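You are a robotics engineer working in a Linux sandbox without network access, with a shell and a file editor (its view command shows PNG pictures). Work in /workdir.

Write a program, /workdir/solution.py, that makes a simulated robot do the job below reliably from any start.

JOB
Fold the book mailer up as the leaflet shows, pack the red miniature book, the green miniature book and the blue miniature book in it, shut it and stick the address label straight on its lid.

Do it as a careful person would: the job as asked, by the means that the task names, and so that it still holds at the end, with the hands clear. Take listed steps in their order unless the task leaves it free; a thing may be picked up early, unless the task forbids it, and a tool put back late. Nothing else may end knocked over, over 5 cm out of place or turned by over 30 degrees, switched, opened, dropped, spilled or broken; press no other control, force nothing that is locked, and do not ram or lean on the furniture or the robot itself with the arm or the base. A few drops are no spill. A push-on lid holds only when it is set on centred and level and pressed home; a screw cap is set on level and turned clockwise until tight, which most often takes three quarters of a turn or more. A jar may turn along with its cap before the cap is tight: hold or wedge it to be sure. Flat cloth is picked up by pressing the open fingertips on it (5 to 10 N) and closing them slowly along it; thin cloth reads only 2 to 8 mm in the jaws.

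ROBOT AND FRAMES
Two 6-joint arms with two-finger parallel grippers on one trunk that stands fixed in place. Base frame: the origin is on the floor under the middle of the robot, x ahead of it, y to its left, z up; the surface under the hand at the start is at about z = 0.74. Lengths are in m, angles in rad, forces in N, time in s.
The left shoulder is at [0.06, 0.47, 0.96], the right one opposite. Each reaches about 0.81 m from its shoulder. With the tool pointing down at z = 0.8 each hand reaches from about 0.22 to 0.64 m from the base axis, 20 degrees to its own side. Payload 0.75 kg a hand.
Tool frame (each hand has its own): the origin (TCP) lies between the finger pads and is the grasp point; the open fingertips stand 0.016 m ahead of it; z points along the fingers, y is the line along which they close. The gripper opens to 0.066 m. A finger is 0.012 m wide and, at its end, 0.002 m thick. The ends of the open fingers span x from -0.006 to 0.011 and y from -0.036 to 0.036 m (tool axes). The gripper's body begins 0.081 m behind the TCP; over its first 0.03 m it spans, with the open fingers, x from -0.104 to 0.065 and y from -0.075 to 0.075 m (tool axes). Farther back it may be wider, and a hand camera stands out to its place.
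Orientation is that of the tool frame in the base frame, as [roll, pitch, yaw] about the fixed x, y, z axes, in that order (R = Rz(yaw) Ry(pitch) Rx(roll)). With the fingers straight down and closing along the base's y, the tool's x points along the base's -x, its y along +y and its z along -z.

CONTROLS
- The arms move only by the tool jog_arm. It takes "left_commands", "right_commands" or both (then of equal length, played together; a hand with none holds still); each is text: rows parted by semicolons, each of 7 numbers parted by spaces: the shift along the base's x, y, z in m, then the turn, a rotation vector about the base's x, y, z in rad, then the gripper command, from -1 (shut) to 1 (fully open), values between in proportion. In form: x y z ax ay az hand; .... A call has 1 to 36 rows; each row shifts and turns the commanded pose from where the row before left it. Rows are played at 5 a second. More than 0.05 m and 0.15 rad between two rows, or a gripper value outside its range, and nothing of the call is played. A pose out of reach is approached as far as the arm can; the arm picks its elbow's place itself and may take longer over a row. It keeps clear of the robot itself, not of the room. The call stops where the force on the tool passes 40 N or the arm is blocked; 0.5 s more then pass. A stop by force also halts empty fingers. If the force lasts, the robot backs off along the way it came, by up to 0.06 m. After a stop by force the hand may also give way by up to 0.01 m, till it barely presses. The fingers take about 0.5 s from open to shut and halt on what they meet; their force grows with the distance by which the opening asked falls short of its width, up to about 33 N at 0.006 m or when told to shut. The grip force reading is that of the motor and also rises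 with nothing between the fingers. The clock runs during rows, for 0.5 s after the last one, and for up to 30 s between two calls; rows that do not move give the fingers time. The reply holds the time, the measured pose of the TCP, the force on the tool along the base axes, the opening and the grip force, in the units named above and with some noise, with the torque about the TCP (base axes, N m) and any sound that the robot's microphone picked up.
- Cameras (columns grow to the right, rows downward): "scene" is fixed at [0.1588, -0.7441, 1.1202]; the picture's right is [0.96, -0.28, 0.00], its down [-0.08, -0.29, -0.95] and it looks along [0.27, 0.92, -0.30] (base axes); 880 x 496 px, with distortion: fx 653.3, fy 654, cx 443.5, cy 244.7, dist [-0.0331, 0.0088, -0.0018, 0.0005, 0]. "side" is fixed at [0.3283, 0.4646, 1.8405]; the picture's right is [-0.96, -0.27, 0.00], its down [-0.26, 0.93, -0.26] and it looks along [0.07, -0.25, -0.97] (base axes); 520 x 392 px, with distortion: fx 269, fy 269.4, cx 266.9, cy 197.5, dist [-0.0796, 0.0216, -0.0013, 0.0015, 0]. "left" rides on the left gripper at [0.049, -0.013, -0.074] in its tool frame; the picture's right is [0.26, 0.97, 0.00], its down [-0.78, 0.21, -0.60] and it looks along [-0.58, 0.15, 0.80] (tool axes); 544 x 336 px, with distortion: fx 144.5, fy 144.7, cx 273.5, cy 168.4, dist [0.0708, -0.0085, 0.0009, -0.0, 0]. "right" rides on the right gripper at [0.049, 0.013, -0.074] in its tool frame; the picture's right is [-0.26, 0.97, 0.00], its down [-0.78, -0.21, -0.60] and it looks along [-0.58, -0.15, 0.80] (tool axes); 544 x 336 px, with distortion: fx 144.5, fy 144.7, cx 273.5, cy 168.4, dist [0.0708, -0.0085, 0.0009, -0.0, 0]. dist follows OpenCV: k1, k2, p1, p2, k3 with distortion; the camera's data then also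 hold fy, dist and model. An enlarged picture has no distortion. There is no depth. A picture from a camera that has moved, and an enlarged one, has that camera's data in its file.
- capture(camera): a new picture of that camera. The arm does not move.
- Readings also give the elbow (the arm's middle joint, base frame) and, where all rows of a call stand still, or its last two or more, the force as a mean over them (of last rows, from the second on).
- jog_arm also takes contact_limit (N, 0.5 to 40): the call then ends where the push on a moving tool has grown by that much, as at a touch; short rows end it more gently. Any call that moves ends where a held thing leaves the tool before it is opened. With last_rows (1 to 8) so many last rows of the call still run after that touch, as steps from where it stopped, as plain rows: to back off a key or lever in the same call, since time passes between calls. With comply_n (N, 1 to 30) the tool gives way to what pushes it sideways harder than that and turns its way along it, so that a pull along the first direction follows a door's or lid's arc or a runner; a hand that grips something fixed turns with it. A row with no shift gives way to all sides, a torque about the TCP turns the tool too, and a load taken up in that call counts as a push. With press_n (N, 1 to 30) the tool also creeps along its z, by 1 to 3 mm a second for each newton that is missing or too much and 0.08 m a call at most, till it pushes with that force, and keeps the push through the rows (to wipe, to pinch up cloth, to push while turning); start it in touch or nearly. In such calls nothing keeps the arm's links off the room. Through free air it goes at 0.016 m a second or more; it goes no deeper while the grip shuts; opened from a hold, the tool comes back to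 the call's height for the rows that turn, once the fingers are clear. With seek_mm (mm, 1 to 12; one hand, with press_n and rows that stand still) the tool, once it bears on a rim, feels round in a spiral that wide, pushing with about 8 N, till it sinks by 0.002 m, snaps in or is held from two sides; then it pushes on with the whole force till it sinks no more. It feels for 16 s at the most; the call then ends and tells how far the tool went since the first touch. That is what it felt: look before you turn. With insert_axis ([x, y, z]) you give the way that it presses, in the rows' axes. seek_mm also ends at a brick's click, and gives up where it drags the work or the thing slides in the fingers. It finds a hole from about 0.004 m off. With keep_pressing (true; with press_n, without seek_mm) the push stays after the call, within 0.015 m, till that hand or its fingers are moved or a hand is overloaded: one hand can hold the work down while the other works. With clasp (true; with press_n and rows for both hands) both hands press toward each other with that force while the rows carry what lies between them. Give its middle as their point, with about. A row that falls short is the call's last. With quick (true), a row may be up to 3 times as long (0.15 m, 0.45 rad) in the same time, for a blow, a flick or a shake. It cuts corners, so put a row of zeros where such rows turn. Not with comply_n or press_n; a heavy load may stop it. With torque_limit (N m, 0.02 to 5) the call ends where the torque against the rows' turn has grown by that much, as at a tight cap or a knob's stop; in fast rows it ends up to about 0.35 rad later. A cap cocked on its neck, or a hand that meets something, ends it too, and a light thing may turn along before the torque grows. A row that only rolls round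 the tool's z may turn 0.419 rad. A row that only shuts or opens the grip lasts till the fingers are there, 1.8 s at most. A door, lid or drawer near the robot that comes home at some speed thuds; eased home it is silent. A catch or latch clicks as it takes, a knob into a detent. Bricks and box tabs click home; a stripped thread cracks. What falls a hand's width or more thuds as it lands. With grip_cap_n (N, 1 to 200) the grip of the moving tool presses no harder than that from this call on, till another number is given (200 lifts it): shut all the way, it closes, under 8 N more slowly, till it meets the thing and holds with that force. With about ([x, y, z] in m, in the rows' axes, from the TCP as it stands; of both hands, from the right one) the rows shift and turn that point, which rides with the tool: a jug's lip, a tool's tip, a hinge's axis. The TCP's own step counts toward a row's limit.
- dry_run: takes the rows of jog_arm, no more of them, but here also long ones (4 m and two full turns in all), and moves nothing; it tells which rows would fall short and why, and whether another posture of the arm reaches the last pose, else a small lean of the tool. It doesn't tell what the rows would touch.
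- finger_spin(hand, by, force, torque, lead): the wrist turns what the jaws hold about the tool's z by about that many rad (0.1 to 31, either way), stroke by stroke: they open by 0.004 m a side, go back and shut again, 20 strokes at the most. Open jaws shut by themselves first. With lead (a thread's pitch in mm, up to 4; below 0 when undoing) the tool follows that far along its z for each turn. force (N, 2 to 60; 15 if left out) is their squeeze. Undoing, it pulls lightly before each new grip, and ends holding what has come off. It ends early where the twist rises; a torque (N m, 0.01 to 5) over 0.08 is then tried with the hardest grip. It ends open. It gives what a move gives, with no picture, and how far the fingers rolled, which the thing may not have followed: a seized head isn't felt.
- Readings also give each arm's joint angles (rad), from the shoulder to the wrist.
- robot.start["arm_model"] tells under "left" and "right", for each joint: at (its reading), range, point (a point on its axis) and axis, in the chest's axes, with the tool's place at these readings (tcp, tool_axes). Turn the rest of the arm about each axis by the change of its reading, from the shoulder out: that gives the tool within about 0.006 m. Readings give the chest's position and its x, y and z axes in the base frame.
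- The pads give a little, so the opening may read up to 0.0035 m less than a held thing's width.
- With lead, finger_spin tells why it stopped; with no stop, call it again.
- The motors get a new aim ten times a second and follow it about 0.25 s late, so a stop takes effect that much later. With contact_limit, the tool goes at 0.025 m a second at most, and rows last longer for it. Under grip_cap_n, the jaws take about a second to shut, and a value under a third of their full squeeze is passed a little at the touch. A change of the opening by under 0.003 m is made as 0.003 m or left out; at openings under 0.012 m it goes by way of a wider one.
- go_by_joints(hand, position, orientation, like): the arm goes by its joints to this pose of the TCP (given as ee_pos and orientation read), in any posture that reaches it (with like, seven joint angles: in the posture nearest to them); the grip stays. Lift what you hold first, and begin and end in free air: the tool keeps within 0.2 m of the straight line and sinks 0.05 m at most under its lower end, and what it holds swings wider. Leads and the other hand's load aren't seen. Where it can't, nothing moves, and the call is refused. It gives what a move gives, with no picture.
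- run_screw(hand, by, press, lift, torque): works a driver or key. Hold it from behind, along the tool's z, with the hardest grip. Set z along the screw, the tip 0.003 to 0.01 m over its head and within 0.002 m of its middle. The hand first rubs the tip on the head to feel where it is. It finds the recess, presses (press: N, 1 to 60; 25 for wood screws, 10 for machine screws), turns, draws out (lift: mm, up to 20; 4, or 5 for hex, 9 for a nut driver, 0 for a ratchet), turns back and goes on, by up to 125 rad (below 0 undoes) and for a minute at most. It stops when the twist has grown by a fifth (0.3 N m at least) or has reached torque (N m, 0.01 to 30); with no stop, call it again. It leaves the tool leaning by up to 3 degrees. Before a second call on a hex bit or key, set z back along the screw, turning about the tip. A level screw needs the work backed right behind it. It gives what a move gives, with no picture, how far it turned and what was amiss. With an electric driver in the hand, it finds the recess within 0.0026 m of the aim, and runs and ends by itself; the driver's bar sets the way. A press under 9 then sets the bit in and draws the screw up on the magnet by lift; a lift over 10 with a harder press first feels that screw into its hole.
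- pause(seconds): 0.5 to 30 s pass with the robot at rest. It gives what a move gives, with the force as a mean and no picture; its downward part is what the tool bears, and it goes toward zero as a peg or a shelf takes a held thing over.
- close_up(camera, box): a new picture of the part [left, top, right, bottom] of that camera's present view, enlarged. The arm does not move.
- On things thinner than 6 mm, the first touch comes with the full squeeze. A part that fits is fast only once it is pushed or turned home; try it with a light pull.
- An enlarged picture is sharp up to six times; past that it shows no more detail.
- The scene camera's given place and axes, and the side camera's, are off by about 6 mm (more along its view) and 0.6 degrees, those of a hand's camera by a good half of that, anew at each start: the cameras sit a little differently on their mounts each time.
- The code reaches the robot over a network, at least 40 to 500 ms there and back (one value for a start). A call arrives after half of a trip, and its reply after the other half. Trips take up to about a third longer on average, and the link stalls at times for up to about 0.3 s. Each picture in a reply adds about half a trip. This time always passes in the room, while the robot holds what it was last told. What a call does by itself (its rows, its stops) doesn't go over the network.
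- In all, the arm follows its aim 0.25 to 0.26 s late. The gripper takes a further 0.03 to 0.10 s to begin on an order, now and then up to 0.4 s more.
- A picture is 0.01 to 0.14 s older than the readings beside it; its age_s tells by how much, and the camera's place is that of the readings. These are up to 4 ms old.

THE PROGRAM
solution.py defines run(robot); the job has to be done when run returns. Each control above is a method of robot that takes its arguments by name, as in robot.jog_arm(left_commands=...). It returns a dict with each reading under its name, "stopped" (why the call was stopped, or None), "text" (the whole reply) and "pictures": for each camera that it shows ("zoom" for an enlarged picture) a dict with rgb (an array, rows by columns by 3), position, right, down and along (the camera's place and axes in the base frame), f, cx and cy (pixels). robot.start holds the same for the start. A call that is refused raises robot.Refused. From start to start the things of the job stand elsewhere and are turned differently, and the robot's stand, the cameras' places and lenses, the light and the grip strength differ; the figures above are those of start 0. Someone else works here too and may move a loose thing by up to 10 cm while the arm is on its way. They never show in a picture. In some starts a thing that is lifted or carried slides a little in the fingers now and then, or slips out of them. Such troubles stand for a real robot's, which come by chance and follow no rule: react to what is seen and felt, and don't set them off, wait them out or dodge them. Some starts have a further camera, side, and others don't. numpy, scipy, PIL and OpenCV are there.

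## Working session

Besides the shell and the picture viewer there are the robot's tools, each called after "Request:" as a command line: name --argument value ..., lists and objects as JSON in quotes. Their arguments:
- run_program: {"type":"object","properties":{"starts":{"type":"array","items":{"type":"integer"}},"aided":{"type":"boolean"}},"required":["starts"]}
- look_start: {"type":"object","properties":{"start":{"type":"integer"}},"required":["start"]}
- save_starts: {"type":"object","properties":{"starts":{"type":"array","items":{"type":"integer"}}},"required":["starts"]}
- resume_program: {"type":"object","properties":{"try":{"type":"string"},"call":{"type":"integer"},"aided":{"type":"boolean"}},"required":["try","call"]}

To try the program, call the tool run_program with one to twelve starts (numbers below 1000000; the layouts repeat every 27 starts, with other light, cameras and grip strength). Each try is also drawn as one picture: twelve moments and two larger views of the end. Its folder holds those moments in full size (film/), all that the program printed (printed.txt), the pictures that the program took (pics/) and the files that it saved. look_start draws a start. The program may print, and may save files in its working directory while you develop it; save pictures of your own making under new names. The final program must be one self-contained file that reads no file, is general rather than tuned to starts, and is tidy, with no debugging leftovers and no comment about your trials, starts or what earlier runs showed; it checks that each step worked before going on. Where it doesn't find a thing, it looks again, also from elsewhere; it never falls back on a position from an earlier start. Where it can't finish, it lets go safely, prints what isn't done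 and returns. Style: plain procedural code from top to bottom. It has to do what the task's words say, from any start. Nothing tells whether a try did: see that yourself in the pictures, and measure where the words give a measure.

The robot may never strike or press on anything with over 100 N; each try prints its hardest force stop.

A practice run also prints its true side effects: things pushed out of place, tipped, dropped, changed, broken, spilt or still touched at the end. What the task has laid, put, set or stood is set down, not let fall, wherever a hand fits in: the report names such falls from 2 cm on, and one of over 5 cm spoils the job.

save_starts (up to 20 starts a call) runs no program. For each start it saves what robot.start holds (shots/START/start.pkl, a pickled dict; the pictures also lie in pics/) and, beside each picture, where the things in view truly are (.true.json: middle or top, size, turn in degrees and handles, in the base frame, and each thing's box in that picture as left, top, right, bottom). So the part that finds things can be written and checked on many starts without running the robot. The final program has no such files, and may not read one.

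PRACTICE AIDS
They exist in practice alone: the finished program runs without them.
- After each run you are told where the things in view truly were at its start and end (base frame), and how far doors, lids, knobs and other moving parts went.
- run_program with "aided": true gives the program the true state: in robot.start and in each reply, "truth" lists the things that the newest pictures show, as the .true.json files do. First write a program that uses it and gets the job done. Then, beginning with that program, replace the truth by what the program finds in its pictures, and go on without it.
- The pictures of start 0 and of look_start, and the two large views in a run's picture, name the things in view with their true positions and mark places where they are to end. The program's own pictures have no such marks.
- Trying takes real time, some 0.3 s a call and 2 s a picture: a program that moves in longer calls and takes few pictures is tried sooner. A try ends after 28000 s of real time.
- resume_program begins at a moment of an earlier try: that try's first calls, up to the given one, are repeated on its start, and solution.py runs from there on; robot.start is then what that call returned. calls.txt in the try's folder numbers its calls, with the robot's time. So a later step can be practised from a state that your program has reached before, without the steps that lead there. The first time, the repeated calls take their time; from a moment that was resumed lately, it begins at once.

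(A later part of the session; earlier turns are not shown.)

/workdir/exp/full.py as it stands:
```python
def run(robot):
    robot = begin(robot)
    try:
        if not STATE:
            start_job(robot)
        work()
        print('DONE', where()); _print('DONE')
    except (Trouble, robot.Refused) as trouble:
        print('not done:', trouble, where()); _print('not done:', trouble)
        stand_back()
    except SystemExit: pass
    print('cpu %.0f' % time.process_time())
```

```bash
cd /workdir && wc -l dev/*.py exp/full.py && ls
```

```text
    42 dev/a_head.py
   260 dev/b_arm.py
   100 dev/c_shape.py
   205 dev/d_way.py
   175 dev/e_cam.py
   118 dev/f_cal.py
   170 dev/g_find.py
    58 dev/h_things.py
   212 dev/i_place.py
   176 dev/j_fold.py
   211 dev/k_side.py
   207 dev/l_pack.py
   188 dev/m_shut.py
   162 dev/n_label.py
   113 dev/y_run.py
   125 dev/z_dev.py
    12 exp/full.py
  2534 total
build.py
dev
exp
geo.py
last.sh
lib.py
mock.py
mont.py
old
pics
runs
shots
solution.py
start0
tmp
```

```bash
cd /workdir && cat dev/a_head.py dev/b_arm.py dev/c_shape.py
```

```text
import re

import numpy as np
import cv2
from scipy.ndimage import map_coordinates
from scipy.optimize import least_squares, minimize
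from scipy.spatial import cKDTree
from scipy.spatial.transform import Rotation

MM = 0.001
TABLE = 0.74
HANDS = ('left', 'right')
SIDE = {'left': -1, 'right': 1}
OTHER = {'left': 'right', 'right': 'left'}
UP = np.array([0.0, 0.0, 1.0])


class Trouble(Exception):
    """A step that could not be completed."""


def turn(vector):
    """Rotation matrix of a rotation vector."""
    return cv2.Rodrigues(np.array(vector, float))[0]


def turn_of(matrix):
    return Rotation.from_matrix(matrix).as_rotvec()


def about_z(angle):
    return turn([0, 0, angle])


def unit(v):
    v = np.asarray(v, float)
    return v / np.linalg.norm(v, axis=-1, keepdims=True)


def cross(a, b):
    return a[..., [1, 2, 0]] * b[..., [2, 0, 1]] - a[..., [2, 0, 1]] * b[..., [1, 2, 0]]


# ---------------------------------------------------------------- arms

JOINTS = [0, 1, 3, 4, 5, 6]
TIP = np.array([0.0035, 0.0, 0.017])
OPEN = 0.066
FRICTION = np.radians([0.22, 0.75, 0.5, 0.2, 0.25, 0.2])
SAG = np.radians([0.0, 0.125, 0.06, 0.2, 0.2, 0.0])
STIFFNESS = np.array([72.0, 235.0, 275.0, 45.0, 108.0, 10.0])
PIVOT = np.array([0.35, 0.0, TABLE])
FREE = np.zeros(3)
FULL_GRIP = 200
NO_LOAD = np.zeros((0, 4))
S = {}


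def chain(hand, q):
    """Tool pose, joint points and joint axes that the motors' angles q stand for."""
    m = S['model'][hand]
    R, t, points, axes = np.eye(3), np.zeros(3), [], []
    for a, p, dq in zip(m['axis'], m['point'], q - m['at']):
        axes.append(R @ a)
        points.append(R @ p + t)
        r = turn(a * dq)
        t, R = t + R @ (p - r @ p), R @ r
    return R @ m['tcp'] + t, R @ m['tool'], np.array(points), np.array(axes)


def solve(hand, p, R, q):
    """Motor angles near q for a read pose; None where it is out of reach."""
    q = q.copy()
    for _ in range(60):
        P, Q, points, axes = chain(hand, q)
        e = np.r_[p - P, 0.2 * turn_of(R @ Q.T)]
        if np.abs(e).max() < 2e-6:
            return q
        J = np.c_[cross(axes, P - points), 0.2 * axes].T
        dq = np.linalg.solve(J.T @ J + 1e-7 * np.eye(6), J.T @ e)
        q += dq * min(1.0, 0.3 / np.abs(dq).max())
    return None


def true_pose(hand, q, cal=None):
    """Tool pose at the motor angles q, corrected by the calibration."""
    cal = S['cal'][hand] if cal is None else cal
    p, R = chain(hand, q + cal[:6])[:2]
    B = turn(cal[9:12])
    return B @ (p - PIVOT) + PIVOT + cal[6:9], B @ R


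def true_solve(hand, p, R, q):
    cal = S['cal'][hand]
    B = turn(cal[9:12])
    q = solve(hand, B.T @ (p - PIVOT - cal[6:9]) + PIVOT, B.T @ R, q + cal[:6])
    if q is None:
        return None
    q -= cal[:6]
    low, high = S['model'][hand]['range'].T
    return q if np.all((q > low + 0.03) & (q < high - 0.03)) else None


def weight_torque(hand, q):
    p, R, points, axes = chain(hand, q)
    masses = [(0.8, (points[1] + points[2]) / 2, 1), (0.85, points[3], 2), (0.25, points[4], 3),
              (0.7, p - 0.11 * R[:, 2] - 0.015 * R[:, 0], 5)]
    torque = np.zeros(6)
    for mass, centre, last in masses:
        torque[:last + 1] += (cross(centre - points, -9.8 * mass * UP) * axes).sum(1)[:last + 1]
    return torque


def take_readings(reply):
    S['reply'] = reply
    for hand in HANDS:
        p = np.array(reply[hand + '_ee_pos'])
        R = Rotation.from_euler('xyz', reply[hand + '_orientation']).as_matrix()
        q = np.array(reply[hand + '_joint angles'])[JOINTS]
        fine = solve(hand, p, R, q)
        S['q'][hand] = fine if fine is not None and np.abs(fine - q).max() < 0.01 else q
        S['read'][hand] = (p, R)


def start_arms(robot):
    start = robot.start
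    S.update(robot=robot, model={}, q={}, read={}, aim={}, command={}, way={}, trim={}, cal={}, grip={}, cap={}, push={},
             load={}, pinch={}, held={}, reset=set(), unsure=set(), clicks=0)
    for hand in HANDS:
        m = start['arm_model'][hand]
        U, _, V = np.linalg.svd(np.array(m['tool_axes']).T)
        chest = np.array(start['chest position']).round(3)
        S['model'][hand] = dict(axis=unit(np.array(m['axis'])[JOINTS]), point=np.array(m['point'])[JOINTS] + chest,
                                at=np.array(m['at'])[JOINTS], range=np.array(m['range'])[JOINTS],
                                tcp=np.array(m['tcp']) + chest, tool=U @ V)
        S['cal'][hand] = np.zeros(18)
        S['way'][hand] = np.zeros(6)
        S['trim'][hand] = np.zeros((2, 6))
        S['grip'][hand], S['cap'][hand], S['push'][hand], S['load'][hand] = OPEN, FULL_GRIP, FREE, NO_LOAD
    take_readings(start)


def jump(hand, q):
    """Go to the motor angles q by the joints, through free air."""
    p, R = chain(hand, q)[:2]
    like = np.zeros(7)
    like[JOINTS] = q
    take_readings(S['robot'].go_by_joints(hand=hand, position=p.tolist(), like=like.tolist(),
                                          orientation=Rotation.from_matrix(R).as_euler('xyz').tolist()))
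    S['command'][hand], S['aim'][hand] = (p, R), q.copy()
    S['way'][hand] = np.zeros(6)


def levers(hand, q):
    """Joint torques for each newton that the fingertips push with, along the base's axes."""
    p, R, points, axes = chain(hand, q)
    return cross(axes, p + R @ TIP - points)


def lead(hand, q, way, push):
    """How far the command has to lead the angles q against weight and friction, and to push."""
    trim = S['trim'][hand]
    return (-SAG * weight_torque(hand, q) + way * FRICTION + (trim[1] * (1 + way) + trim[0] * (1 - way)) / 2
            + levers(hand, q) @ push / STIFFNESS)


def row_text(hand, q, gap, push):
    """One row of a jog, from where the command stands to the motor angles q."""
    S['way'][hand] = np.clip(S['way'][hand] + (q - S['aim'][hand]) / np.radians(0.08), -1, 1)
    p, R = chain(hand, q + lead(hand, q, S['way'][hand], push))[:2]
    p0, R0 = S['command'][hand]
    shift, spin = p - p0, turn_of(R @ R0.T)
    part = 1 / max(1.0, np.linalg.norm(shift) / 0.049, np.linalg.norm(spin) / 0.149)
    shift, spin = (shift * part).round(6), (spin * part).round(6)
    S['command'][hand], S['aim'][hand] = (p0 + shift, turn(spin) @ R0), q
    S['grip'][hand], S['push'][hand] = gap, push
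    return ' '.join('%.6f' % x for x in [*shift, *spin, 2 * gap / OPEN - 1])


def play(tracks, **options):
    """Play rows of (motor angles, opening, push) for one hand or both; returns why it stopped, or None."""
    count, first = max(len(rows) for rows in tracks.values()), 0
    while first < count:
        part = range(first, min(count, first + 36))
        playing = dict(tracks)
        for hand in S['reset'] if not options else ():
            playing.setdefault(hand, [(S['aim'][hand], S['grip'][hand], S['push'][hand])])
        reply = S['robot'].jog_arm(**{hand + '_commands': ';'.join(row_text(hand, *rows[min(k, len(rows) - 1)]) for k in part)
                                      for hand, rows in playing.items()}, **options)
        take_readings(reply)
        S['clicks'] += 'click' in reply['text']
        S['reset'] -= set(playing)
        short = [hand for hand in playing if hand + ' hand out of reach' in reply['text']]
        why = reply['stopped'] or (short and 'the %s hand falls short' % short[0]) or None
        for hand in (HANDS if reply['stopped'] else short):
            S['command'][hand] = S['read'][hand]
            S['unsure'].add(hand)
            if hand in tracks or hand in short:
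                S['aim'][hand], S['way'][hand], S['push'][hand] = S['q'][hand].copy(), np.zeros(6), FREE
            else:
                S['reset'].add(hand)
        if why and 'left the tool' in why:
            first += int(re.search(r'row (\d+)', why).group(1))
            first -= first == count and len(part) > 1
        elif why:
            return why
        else:
            first += 36
    return None


def recover(hand):
    """In free air after a stop: give the arm a command that is known exactly."""
    if hand in S['unsure']:
        q = S['q'][hand].copy()
        try:
            jump(hand, q + lead(hand, q, np.zeros(6), FREE))
        except S['robot'].Refused as refusal:
            print('   refused', refusal)
            return
        S['aim'][hand], S['push'][hand] = q, FREE
        S['unsure'].discard(hand)


def settle(hands, within=0.7 * MM, tries=3):
    """In free air: correct the commands until the hands stand where they were sent."""
    for attempt in range(tries + 1):
        late = {}
        for hand in hands:
            aim, q = S['aim'][hand], S['q'][hand]
            miss = aim - q
            for j in np.flatnonzero(np.abs(S['way'][hand]) > 0.99):
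                S['trim'][hand][int(S['way'][hand][j] > 0), j] += np.clip(0.7 * miss[j], -0.006, 0.006)
            if np.linalg.norm(chain(hand, aim)[0] - chain(hand, q)[0]) > within and attempt < tries:
                S['way'][hand] = np.where(np.abs(miss) > np.radians(0.06), np.sign(miss), S['way'][hand])
                late[hand] = [(aim, S['grip'][hand], FREE)] * 2
        if not late or play(late):
            return


def glide(hand, poses, speed=0.04, spin=0.5):
    """Rows that lead in straight lines through true tool poses (place, axes, opening, push), at speed m/s."""
    q = S['aim'][hand]
    p0, R0 = true_pose(hand, q)
    gap0, push0 = S['grip'][hand], S['push'][hand]
    rows = []
    for p, R, gap, push in poses:
        swing = turn_of(R @ R0.T)
        n = max(1, int(np.ceil(5 * max(np.linalg.norm(p - p0) / speed, np.linalg.norm(swing) / spin,
                                       np.linalg.norm(push - push0) / 30) - 0.01)))
        for f in np.arange(1, n + 1) / n:
            q = true_solve(hand, p0 + f * (p - p0), turn(f * swing) @ R0, q)
            if q is None:
                raise Trouble('the %s hand cannot reach %s' % (hand, np.round(p, 3)))
            rows.append((q, gap0 + f * (gap - gap0), push0 + f * (push - push0)))
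        p0, R0, gap0, push0 = p, R, gap, push
    return rows


def posture(hand, p, R):
    """Motor angles for a true tool pose, with the wrist bent downward."""
    shoulder = S['model'][hand]['point'][1]
    wrist = p - 0.2 * R[:, 2] - shoulder
    best = None
    for roll in (0.0, 1.3, -1.3):
        for twist in (0.0, 2.0, -2.0):
            seed = np.array([np.arctan2(wrist[1], wrist[0]) * SIDE[hand], 0.3, 1.4, roll, 1.0, twist])
            q = true_solve(hand, p, R, seed)
            if q is not None and q[4] > 0 and (best is None or abs(q[3]) < abs(best[3]) - 0.01):
                best = q
        if best is not None:
            return best
    raise Trouble('the %s hand cannot reach %s' % (hand, np.round(p, 3)))


def swing(hand, q0, q1, gap):
    """Rows through free air: the tool goes straight while the wrist's joints turn evenly."""
    p0, p = true_pose(hand, q0)[0], true_pose(hand, q1)[0]
    fine = []
    for f in np.linspace(0, 1, 25):
        q = q0 + f * (q1 - q0)
        for _ in range(3):
            P, _, points, axes = chain(hand, q)
            J = cross(axes, P - points)[:3].T
            e = p0 + f * (p - p0) - true_pose(hand, q)[0]
            q[:3] += np.linalg.solve(J.T @ J + 1e-4 * np.eye(3), J.T @ e)
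        fine.append(q)
    fine = np.array(fine)
    poses = [chain(hand, q)[:2] for q in fine]
    cost = [max(np.linalg.norm(b[0] - a[0]) / 0.03, np.linalg.norm(turn_of(b[1] @ a[1].T)) / 0.125, np.abs(dq).max() / 0.2)
            for a, b, dq in zip(poses, poses[1:], np.diff(fine, axis=0))]
    run = np.r_[0, np.cumsum(cost)] + np.arange(25) * 1e-6
    n = int(np.ceil(run[-1]))
    marks = np.r_[np.arange(1, n) / n, 1 - 0.4 / n, 1 - 0.1 / n, 1] * run[-1]
    return [(np.array([np.interp(m, run, fine[:, j]) for j in range(6)]), gap, FREE) for m in marks]


def pointing(azimuth, lean, roll=0.0):
    """Tool axes: fingers down, leaning toward the azimuth, rolled about themselves (degrees)."""
    a, l, r = np.radians([azimuth, lean, roll])
    return about_z(a) @ turn([0, -l, 0]) @ np.diag([-1.0, 1.0, -1.0]) @ about_z(r)


# ---------------------------------------------------------------- the mailer's shape

HALF = 1.5 * MM


def make_panels():
    """The die-cut's panels, flat: u to the right, v toward the lid, in the card's middle plane."""
    panels = {}

    def add(name, parent, pivot, axis, outline):
        panels[name] = dict(parent=parent, pivot=np.array([*pivot, 0]) * MM, axis=np.array(axis, float),
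                            outline=np.array(outline, float) * MM)

    def mirrored(half):
        return half + [(-u, v) for u, v in half[::-1]]

    notch = [(10.8 * np.cos(a), -114.3 + 11 * np.sin(a)) for a in np.radians([0, 30, 60, 88])]
    corner = [(64.3 + 23 * np.sin(a), 248 + 23 * np.cos(a)) for a in np.radians([0, 22.5, 45, 67.5, 90])]
    add('base', None, (0, 51.5), (-1, 0, 0), mirrored([(103.2, 51.5), (103.2, -51.5)]))
    add('front', 'base', (0, -51.5), (-1, 0, 0), mirrored([(100.2, -51.5), (100.2, -114.3)] + notch))
    add('back', 'base', (0, 51.5), (1, 0, 0), mirrored([(100.2, 114.6), (100.2, 51.5)]))
    add('lid', 'back', (0, 114.6), (1, 0, 0), mirrored([(92.3, 214.3), (92.3, 114.6)]))
    add('tuck', 'lid', (0, 214.3), (1, 0, 0), mirrored(corner + [(87.3, 214.3)]))
    ear = [(100, 112.6), (122.8, 111), (147.3, 96.7), (147.3, 59.3), (143.4, 55), (100, 54.2)]
    for side, s in SIDE.items():
        for name, parent, outline in [
                ('back ear', 'back', ear),
                ('front ear', 'front', [(u, -v) for u, v in ear[::-1]]),
                ('outer', 'base', [(103.2, 51.5), (110, 52.9), (166.4, 52.9), (166.4, -52.9), (110, -52.9), (103.2, -51.5)]),
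                ('top', side + ' outer', [(166.4, 48.7), (173.1, 48.7), (173.1, -48.7), (166.4, -48.7)]),
                ('inner', side + ' top', [(173.1, 48.6), (234.2, 45.7), (234.2, -45.7), (173.1, -48.6)]),
                ('wing', 'lid', [(92.1, 207.8), (146, 188.8), (146, 160), (138.4, 148), (128.5, 135), (118.6, 126.3),
                                 (110.2, 121.4), (100.2, 118.2), (92.1, 117.4)])]:
            add(side + ' ' + name, parent, (s * outline[0][0], 0), (0, -s, 0), [(s * u, v) for u, v in outline][::s])
    return panels


PANELS = make_panels()


def panel_frames(folds):
    """For each panel, the rotation and shift that take its flat points to where the folds put them."""
    frames = {}
    for name, panel in PANELS.items():
        R, t = frames.get(panel['parent'], (np.eye(3), np.zeros(3)))
        r = turn(panel['axis'] * np.radians(folds.get(name, 0.0)))
        frames[name] = (R @ r, t + R @ (panel['pivot'] - r @ panel['pivot']))
    return frames


def box_frame(place=None):
    x, y, yaw = S['box'] if place is None else place
    return np.array([x, y, TABLE + HALF]), about_z(yaw)


def panel_points(outline, step=10 * MM):
    """Points that cover a flat panel."""
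    x, y = np.meshgrid(*[np.arange(a, b, step) for a, b in zip(outline.min(0), outline.max(0))])
    inside = [p for p in np.c_[x.ravel(), y.ravel()] if cv2.pointPolygonTest(outline.astype('f4'), tuple(p), False) > 0]
    edges = [a + f * (b - a) for a, b in zip(outline, np.roll(outline, -1, 0))
             for f in np.arange(0, 1, step / np.linalg.norm(b - a))]
    return np.pad(np.array(inside + edges), ((0, 0), (0, 1)))


def panel_chart():
    """Which panel lies at each millimetre of the flat blank, whose base is at the chart's middle."""
    chart = np.full((601, 601), -1, 'i2')
    for k, panel in enumerate(PANELS.values()):
        cv2.fillPoly(chart, [np.round((panel['outline'] / MM + 300) * 16).astype('i4')], k, shift=4)
    return chart


def panel_edges():
    """Points along the panels' edges: place, outward normal, own panel, and the panel beyond (-1 for none)."""
    edges = []
    for k, panel in enumerate(PANELS.values()):
        for a, b in zip(panel['outline'], np.roll(panel['outline'], -1, 0)):
            n = max(1, int(np.linalg.norm(b - a) / (4 * MM)))
            out = unit([a[1] - b[1], b[0] - a[0]])
            for x in a + (np.arange(n)[:, None] + 0.5) / n * (b - a):
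                beyond = max(CHART[tuple(np.round(x / MM + d * out + 300).astype(int)[::-1])] for d in (2, 4))
                edges.append(([*x, 0], [*out, 0], k, beyond))
    return [np.array(column) for column in zip(*edges)]


def riders(name):
    """The panels that a crease carries along."""
    return [name] + [rider for child, panel in PANELS.items() if panel['parent'] == name for rider in riders(child)]


COVER = {name: panel_points(panel['outline']) for name, panel in PANELS.items()}
CHART = panel_chart()
EDGE, EDGE_OUT, EDGE_PANEL, EDGE_BEYOND = panel_edges()
CARRIES = np.array([[other in riders(name) for other in PANELS] for name in PANELS])


def card_points(folds):
    """Points all over the folded mailer, in its own axes."""
    return np.concatenate([COVER[name] @ R.T + t for name, (R, t) in panel_frames(folds).items()])
```

```bash
cd /workdir && cat dev/d_way.py
```

```text
# ---------------------------------------------------------------- ways through free air

FINGER_BALLS = np.array([(3.5, 1.5, 13, 5), (3.5, 5, 2, 9), (2, 10, -14, 15), (0, 14, -38, 23), (0, 14, -62, 24)]) * MM
HAND_BALLS = np.array([(0, y, -86, 25) for y in (-58, -29, 0, 29, 58)] + [
    (54, 0, -80, 27), (-55, 0, -115, 33), (-88, 0, -115, 33), (0, 0, -130, 50), (0, 0, -190, 38)]) * MM
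ROBOT_STAND = dict(place=np.array([-0.13, 0.0, 0.0]), size=np.array([0.6, 1.6, 0.09]))


def tool_balls(gap):
    """The fingers and the gripper's body as balls in the tool's axes: x, y, z, radius."""
    finger = FINGER_BALLS + [0, gap / 2, 0, 0]
    return np.r_[finger, finger * [1, -1, 1, 1], HAND_BALLS]


def balls(hand, q, gap):
    """The hand with what it holds and the forearm as balls: middles and radii."""
    p, R = true_pose(hand, q)
    joints = chain(hand, q)[2]
    local = np.r_[tool_balls(gap), S['load'][hand]]
    forearm = joints[2] + np.linspace(0, 0.85, 7)[:, None] * (joints[4] - joints[2])
    return np.r_[p + local[:, :3] @ R.T, forearm], np.r_[local[:, 3], [0.032] * 7]


def to_thing(points, thing):
    """Distances of points from an upright box that stands on the table."""
    x, y, yaw = thing['place']
    d = np.abs((points - [x, y, TABLE]) @ about_z(yaw)) - thing['size'] * [0.5, 0.5, 1]
    return np.linalg.norm(np.maximum(d, 0), axis=-1) + np.minimum(d.max(-1), 0)


def clearances(hand, rows):
    """For each row, how far the arm is from the mailer, the other arm, the table and what stands there."""
    middles, radii = map(np.array, zip(*[balls(hand, q, gap) for q, gap, _ in rows]))
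    other, sizes = balls(OTHER[hand], S['aim'].get(OTHER[hand], S['q'][OTHER[hand]]), S['grip'][OTHER[hand]])
    o, B = box_frame()
    card = card_points(S['folds']) @ B.T + o
    gaps = [cKDTree(card).query(middles)[0] - 3 * MM, middles[..., 2] - TABLE, to_thing(middles, ROBOT_STAND) - 10 * MM,
            (np.linalg.norm(middles[..., None, :] - other, axis=-1) - sizes).min(-1) - 5 * MM]
    return (np.min(gaps + [to_thing(middles, thing) for thing in S['things'].values()], 0) - radii).min(1)


def route(hand, p, R, gap=None):
    """Rows to a tool pose: straight if that is clear, else by way of places higher up or farther out."""
    gap = S['grip'][hand] if gap is None else gap
    q0, q1 = S['aim'][hand], posture(hand, p, R)
    ends = clearances(hand, [(q0, S['grip'][hand], FREE), (q1, gap, FREE)])

    def asides(q):
        P, Q = true_pose(hand, q)
        out = np.array([0, -SIDE[hand], 0.3])
        ways = [(0.0, q)]
        for shift in (0.04 * UP, -0.05 * Q[:, 2], 0.09 * UP, 0.1 * out, 0.15 * UP, 0.1 * out + 0.1 * UP, 0.2 * out,
                      0.18 * out + 0.14 * UP, 0.08 * UP - [0.08, 0, 0]):
            ways.append((np.linalg.norm(shift), true_solve(hand, P + shift, Q, q)))
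        return [(length, aside) for length, aside in ways if aside is not None and aside[4] > 0.05]

    def margin(rows, first, last):
        """The least room to spare, where less is asked close to the ends of the way."""
        places = np.array([chain(hand, q)[0] for q, _, _ in rows])
        asked = [15 * MM + 0 * places[:, 0]]
        for q, room, counts in ((q0, ends[0], first), (q1, ends[1], last)):
            asked += [room - 3 * MM + 0.15 * np.linalg.norm(places - chain(hand, q)[0], axis=1)] * counts
        return (clearances(hand, rows) - np.min(asked, 0)).min()

    best = (-np.inf, None)
    for _, a, b in sorted(((da + db, a, b) for da, a in asides(q0) for db, b in asides(q1)), key=lambda way: way[0]):
        stops = [q0] + [a] * (a is not q0) + [b] * (b is not q1) + [q1]
        rows = [row for start, end in zip(stops, stops[1:]) for row in swing(hand, start, end, gap)]
        room = margin(rows, 1, 1)
        if room > best[0] + 1 * MM:
            best = (room, rows)
        if room >= 0:
            break
    if best[0] < 0:
        print('   tight route', hand, best[0] / MM, ends / MM)
    return best[1]


def go(targets, exact=False):
    """Move the hands one after the other through free air to (place, axes[, opening])."""
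    for hand, target in targets.items():
        recover(hand)
        stopped = play({hand: route(hand, *target[:3])})
        if stopped:
            raise Trouble(stopped)
    if exact:
        settle(list(targets))


def move(hand, *poses, **pace):
    """Lead a hand in straight lines through poses."""
    stopped = play({hand: glide(hand, poses, **pace)})
    if stopped:
        raise Trouble(stopped)


def press(hand, *poses, **pace):
    """Lead a hand through poses that press on something; a stop by force only shows that it presses."""
    play({hand: glide(hand, poses, **pace)})


def jaws(hand):
    return S['reply'][hand + '_finger_gap'] / MM


def limit_grip(hand, force):
    if S['cap'][hand] != force:
        play({hand: [(S['aim'][hand], S['grip'][hand], S['push'][hand])]}, grip_cap_n=force)
        S['cap'][hand] = force


def drawn_back(target, by):
    """A pose drawn back along the fingers by so many mm."""
    return target[0] - by * MM * target[1][:, 2], target[1], target[2], FREE


def aimed(hand):
    return (*true_pose(hand, S['aim'][hand]), S['grip'][hand], FREE)


def withdraw(hand, by):
    move(hand, drawn_back(aimed(hand), by), speed=0.12)


def unload(*hands, rise=18):
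    """Take the push off the fingertips, then lift them straight up."""
    rows = {}
    for hand in hands:
        p, R, gap, _ = aimed(hand)
        p = np.r_[true_pose(hand, S['q'][hand])[0][:2], p[2]]
        rows[hand] = glide(hand, [(p + height * MM * UP, R, gap, FREE) for height in (0, 4, rise)], 0.1)
    play(rows)


def let_go(hand, gap=40, by=60):
    """Take the push off, open the fingers and draw them back."""
    p, R, grip, _ = aimed(hand)
    move(hand, (p, R, grip, FREE), *[(p, R, gap * MM, FREE)] * 3)
    S['pinch'].pop(hand, None)
    withdraw(hand, by)


# ---------------------------------------------------------------- poses on the mailer
# Steps are written for the right hand, in mm from the middle of the base, and mirrored for the left.


def own_side(hand, place=None):
    """The mailer's origin on the table and its axes, mirrored so that u points to this hand's side."""
    o, B = box_frame(place)
    return o - HALF * UP, B * [SIDE[hand], 1, 1]


def pose(hand, point, axes, gap=0.0, finger=0, push=(0, 0, 0), place=None):
    """Tool pose with the fingertips (or one of them) at a point (u, v, height) on the hand's own side."""
    o, B = own_side(hand, place)
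    R = B @ axes
    return (o + B @ np.array(point, float) * MM - R @ (TIP + [0, finger * gap * MM / 2, 0]), R * [1, SIDE[hand], 1],
            gap * MM, B @ np.array(push, float))


def tip_of(hand, target, finger=0):
    o, B = own_side(hand)
    return B.T @ (target[0] + target[1] @ (TIP + [0, SIDE[hand] * finger * target[2] / 2, 0]) - o) / MM


def tip(hand, finger=0):
    """Where the fingertips (or one of them) are: u, v and height in mm, on the hand's own side."""
    return tip_of(hand, (*true_pose(hand, S['q'][hand]), S['grip'][hand]), finger)


def lower_finger(axes):
    return -np.sign(axes[2, 1])


def swung(name, angle, point):
    """Where a point (u, v, height in mm) of the flat blank gets to as one crease folds, and the turn."""
    panel = PANELS[name]
    r, pivot = turn(panel['axis'] * np.radians(angle)), (panel['pivot'] + HALF * UP) / MM
    return pivot + r @ (np.array(point, float) - pivot), r


def facing(along, closing):
    """Tool axes with the fingers along one direction and closing as nearly as possible along another."""
    z = unit(along)
    x = unit(cross(np.asarray(closing, float), z))
    return np.array([x, cross(z, x), z]).T


def follow(hand, path, start, end, finger=0, speed=0.05, within=1.0, stray=None):
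    """Lead a fingertip along path(angle) until it has truly come to the end; False if it does not."""
    goal = tip_of(hand, path(end), finger)
    tangent = tip_of(hand, path(end + 0.5), finger) - tip_of(hand, path(end - 0.5), finger)
    aim = end
    for _ in range(5):
        move(hand, *[path(a) for a in np.linspace(start, aim, 2 + int(abs(aim - start) / 6))[1:]], speed=speed)
        miss = goal - tip(hand, finger)
        lag = miss @ tangent / (tangent @ tangent)
        if stray is not None and miss @ stray < -1:
            return False
        if lag < within:
            return True
        start, aim = aim, min(aim + 1.3 * lag, end + 35)
    return lag < 3 * within
```

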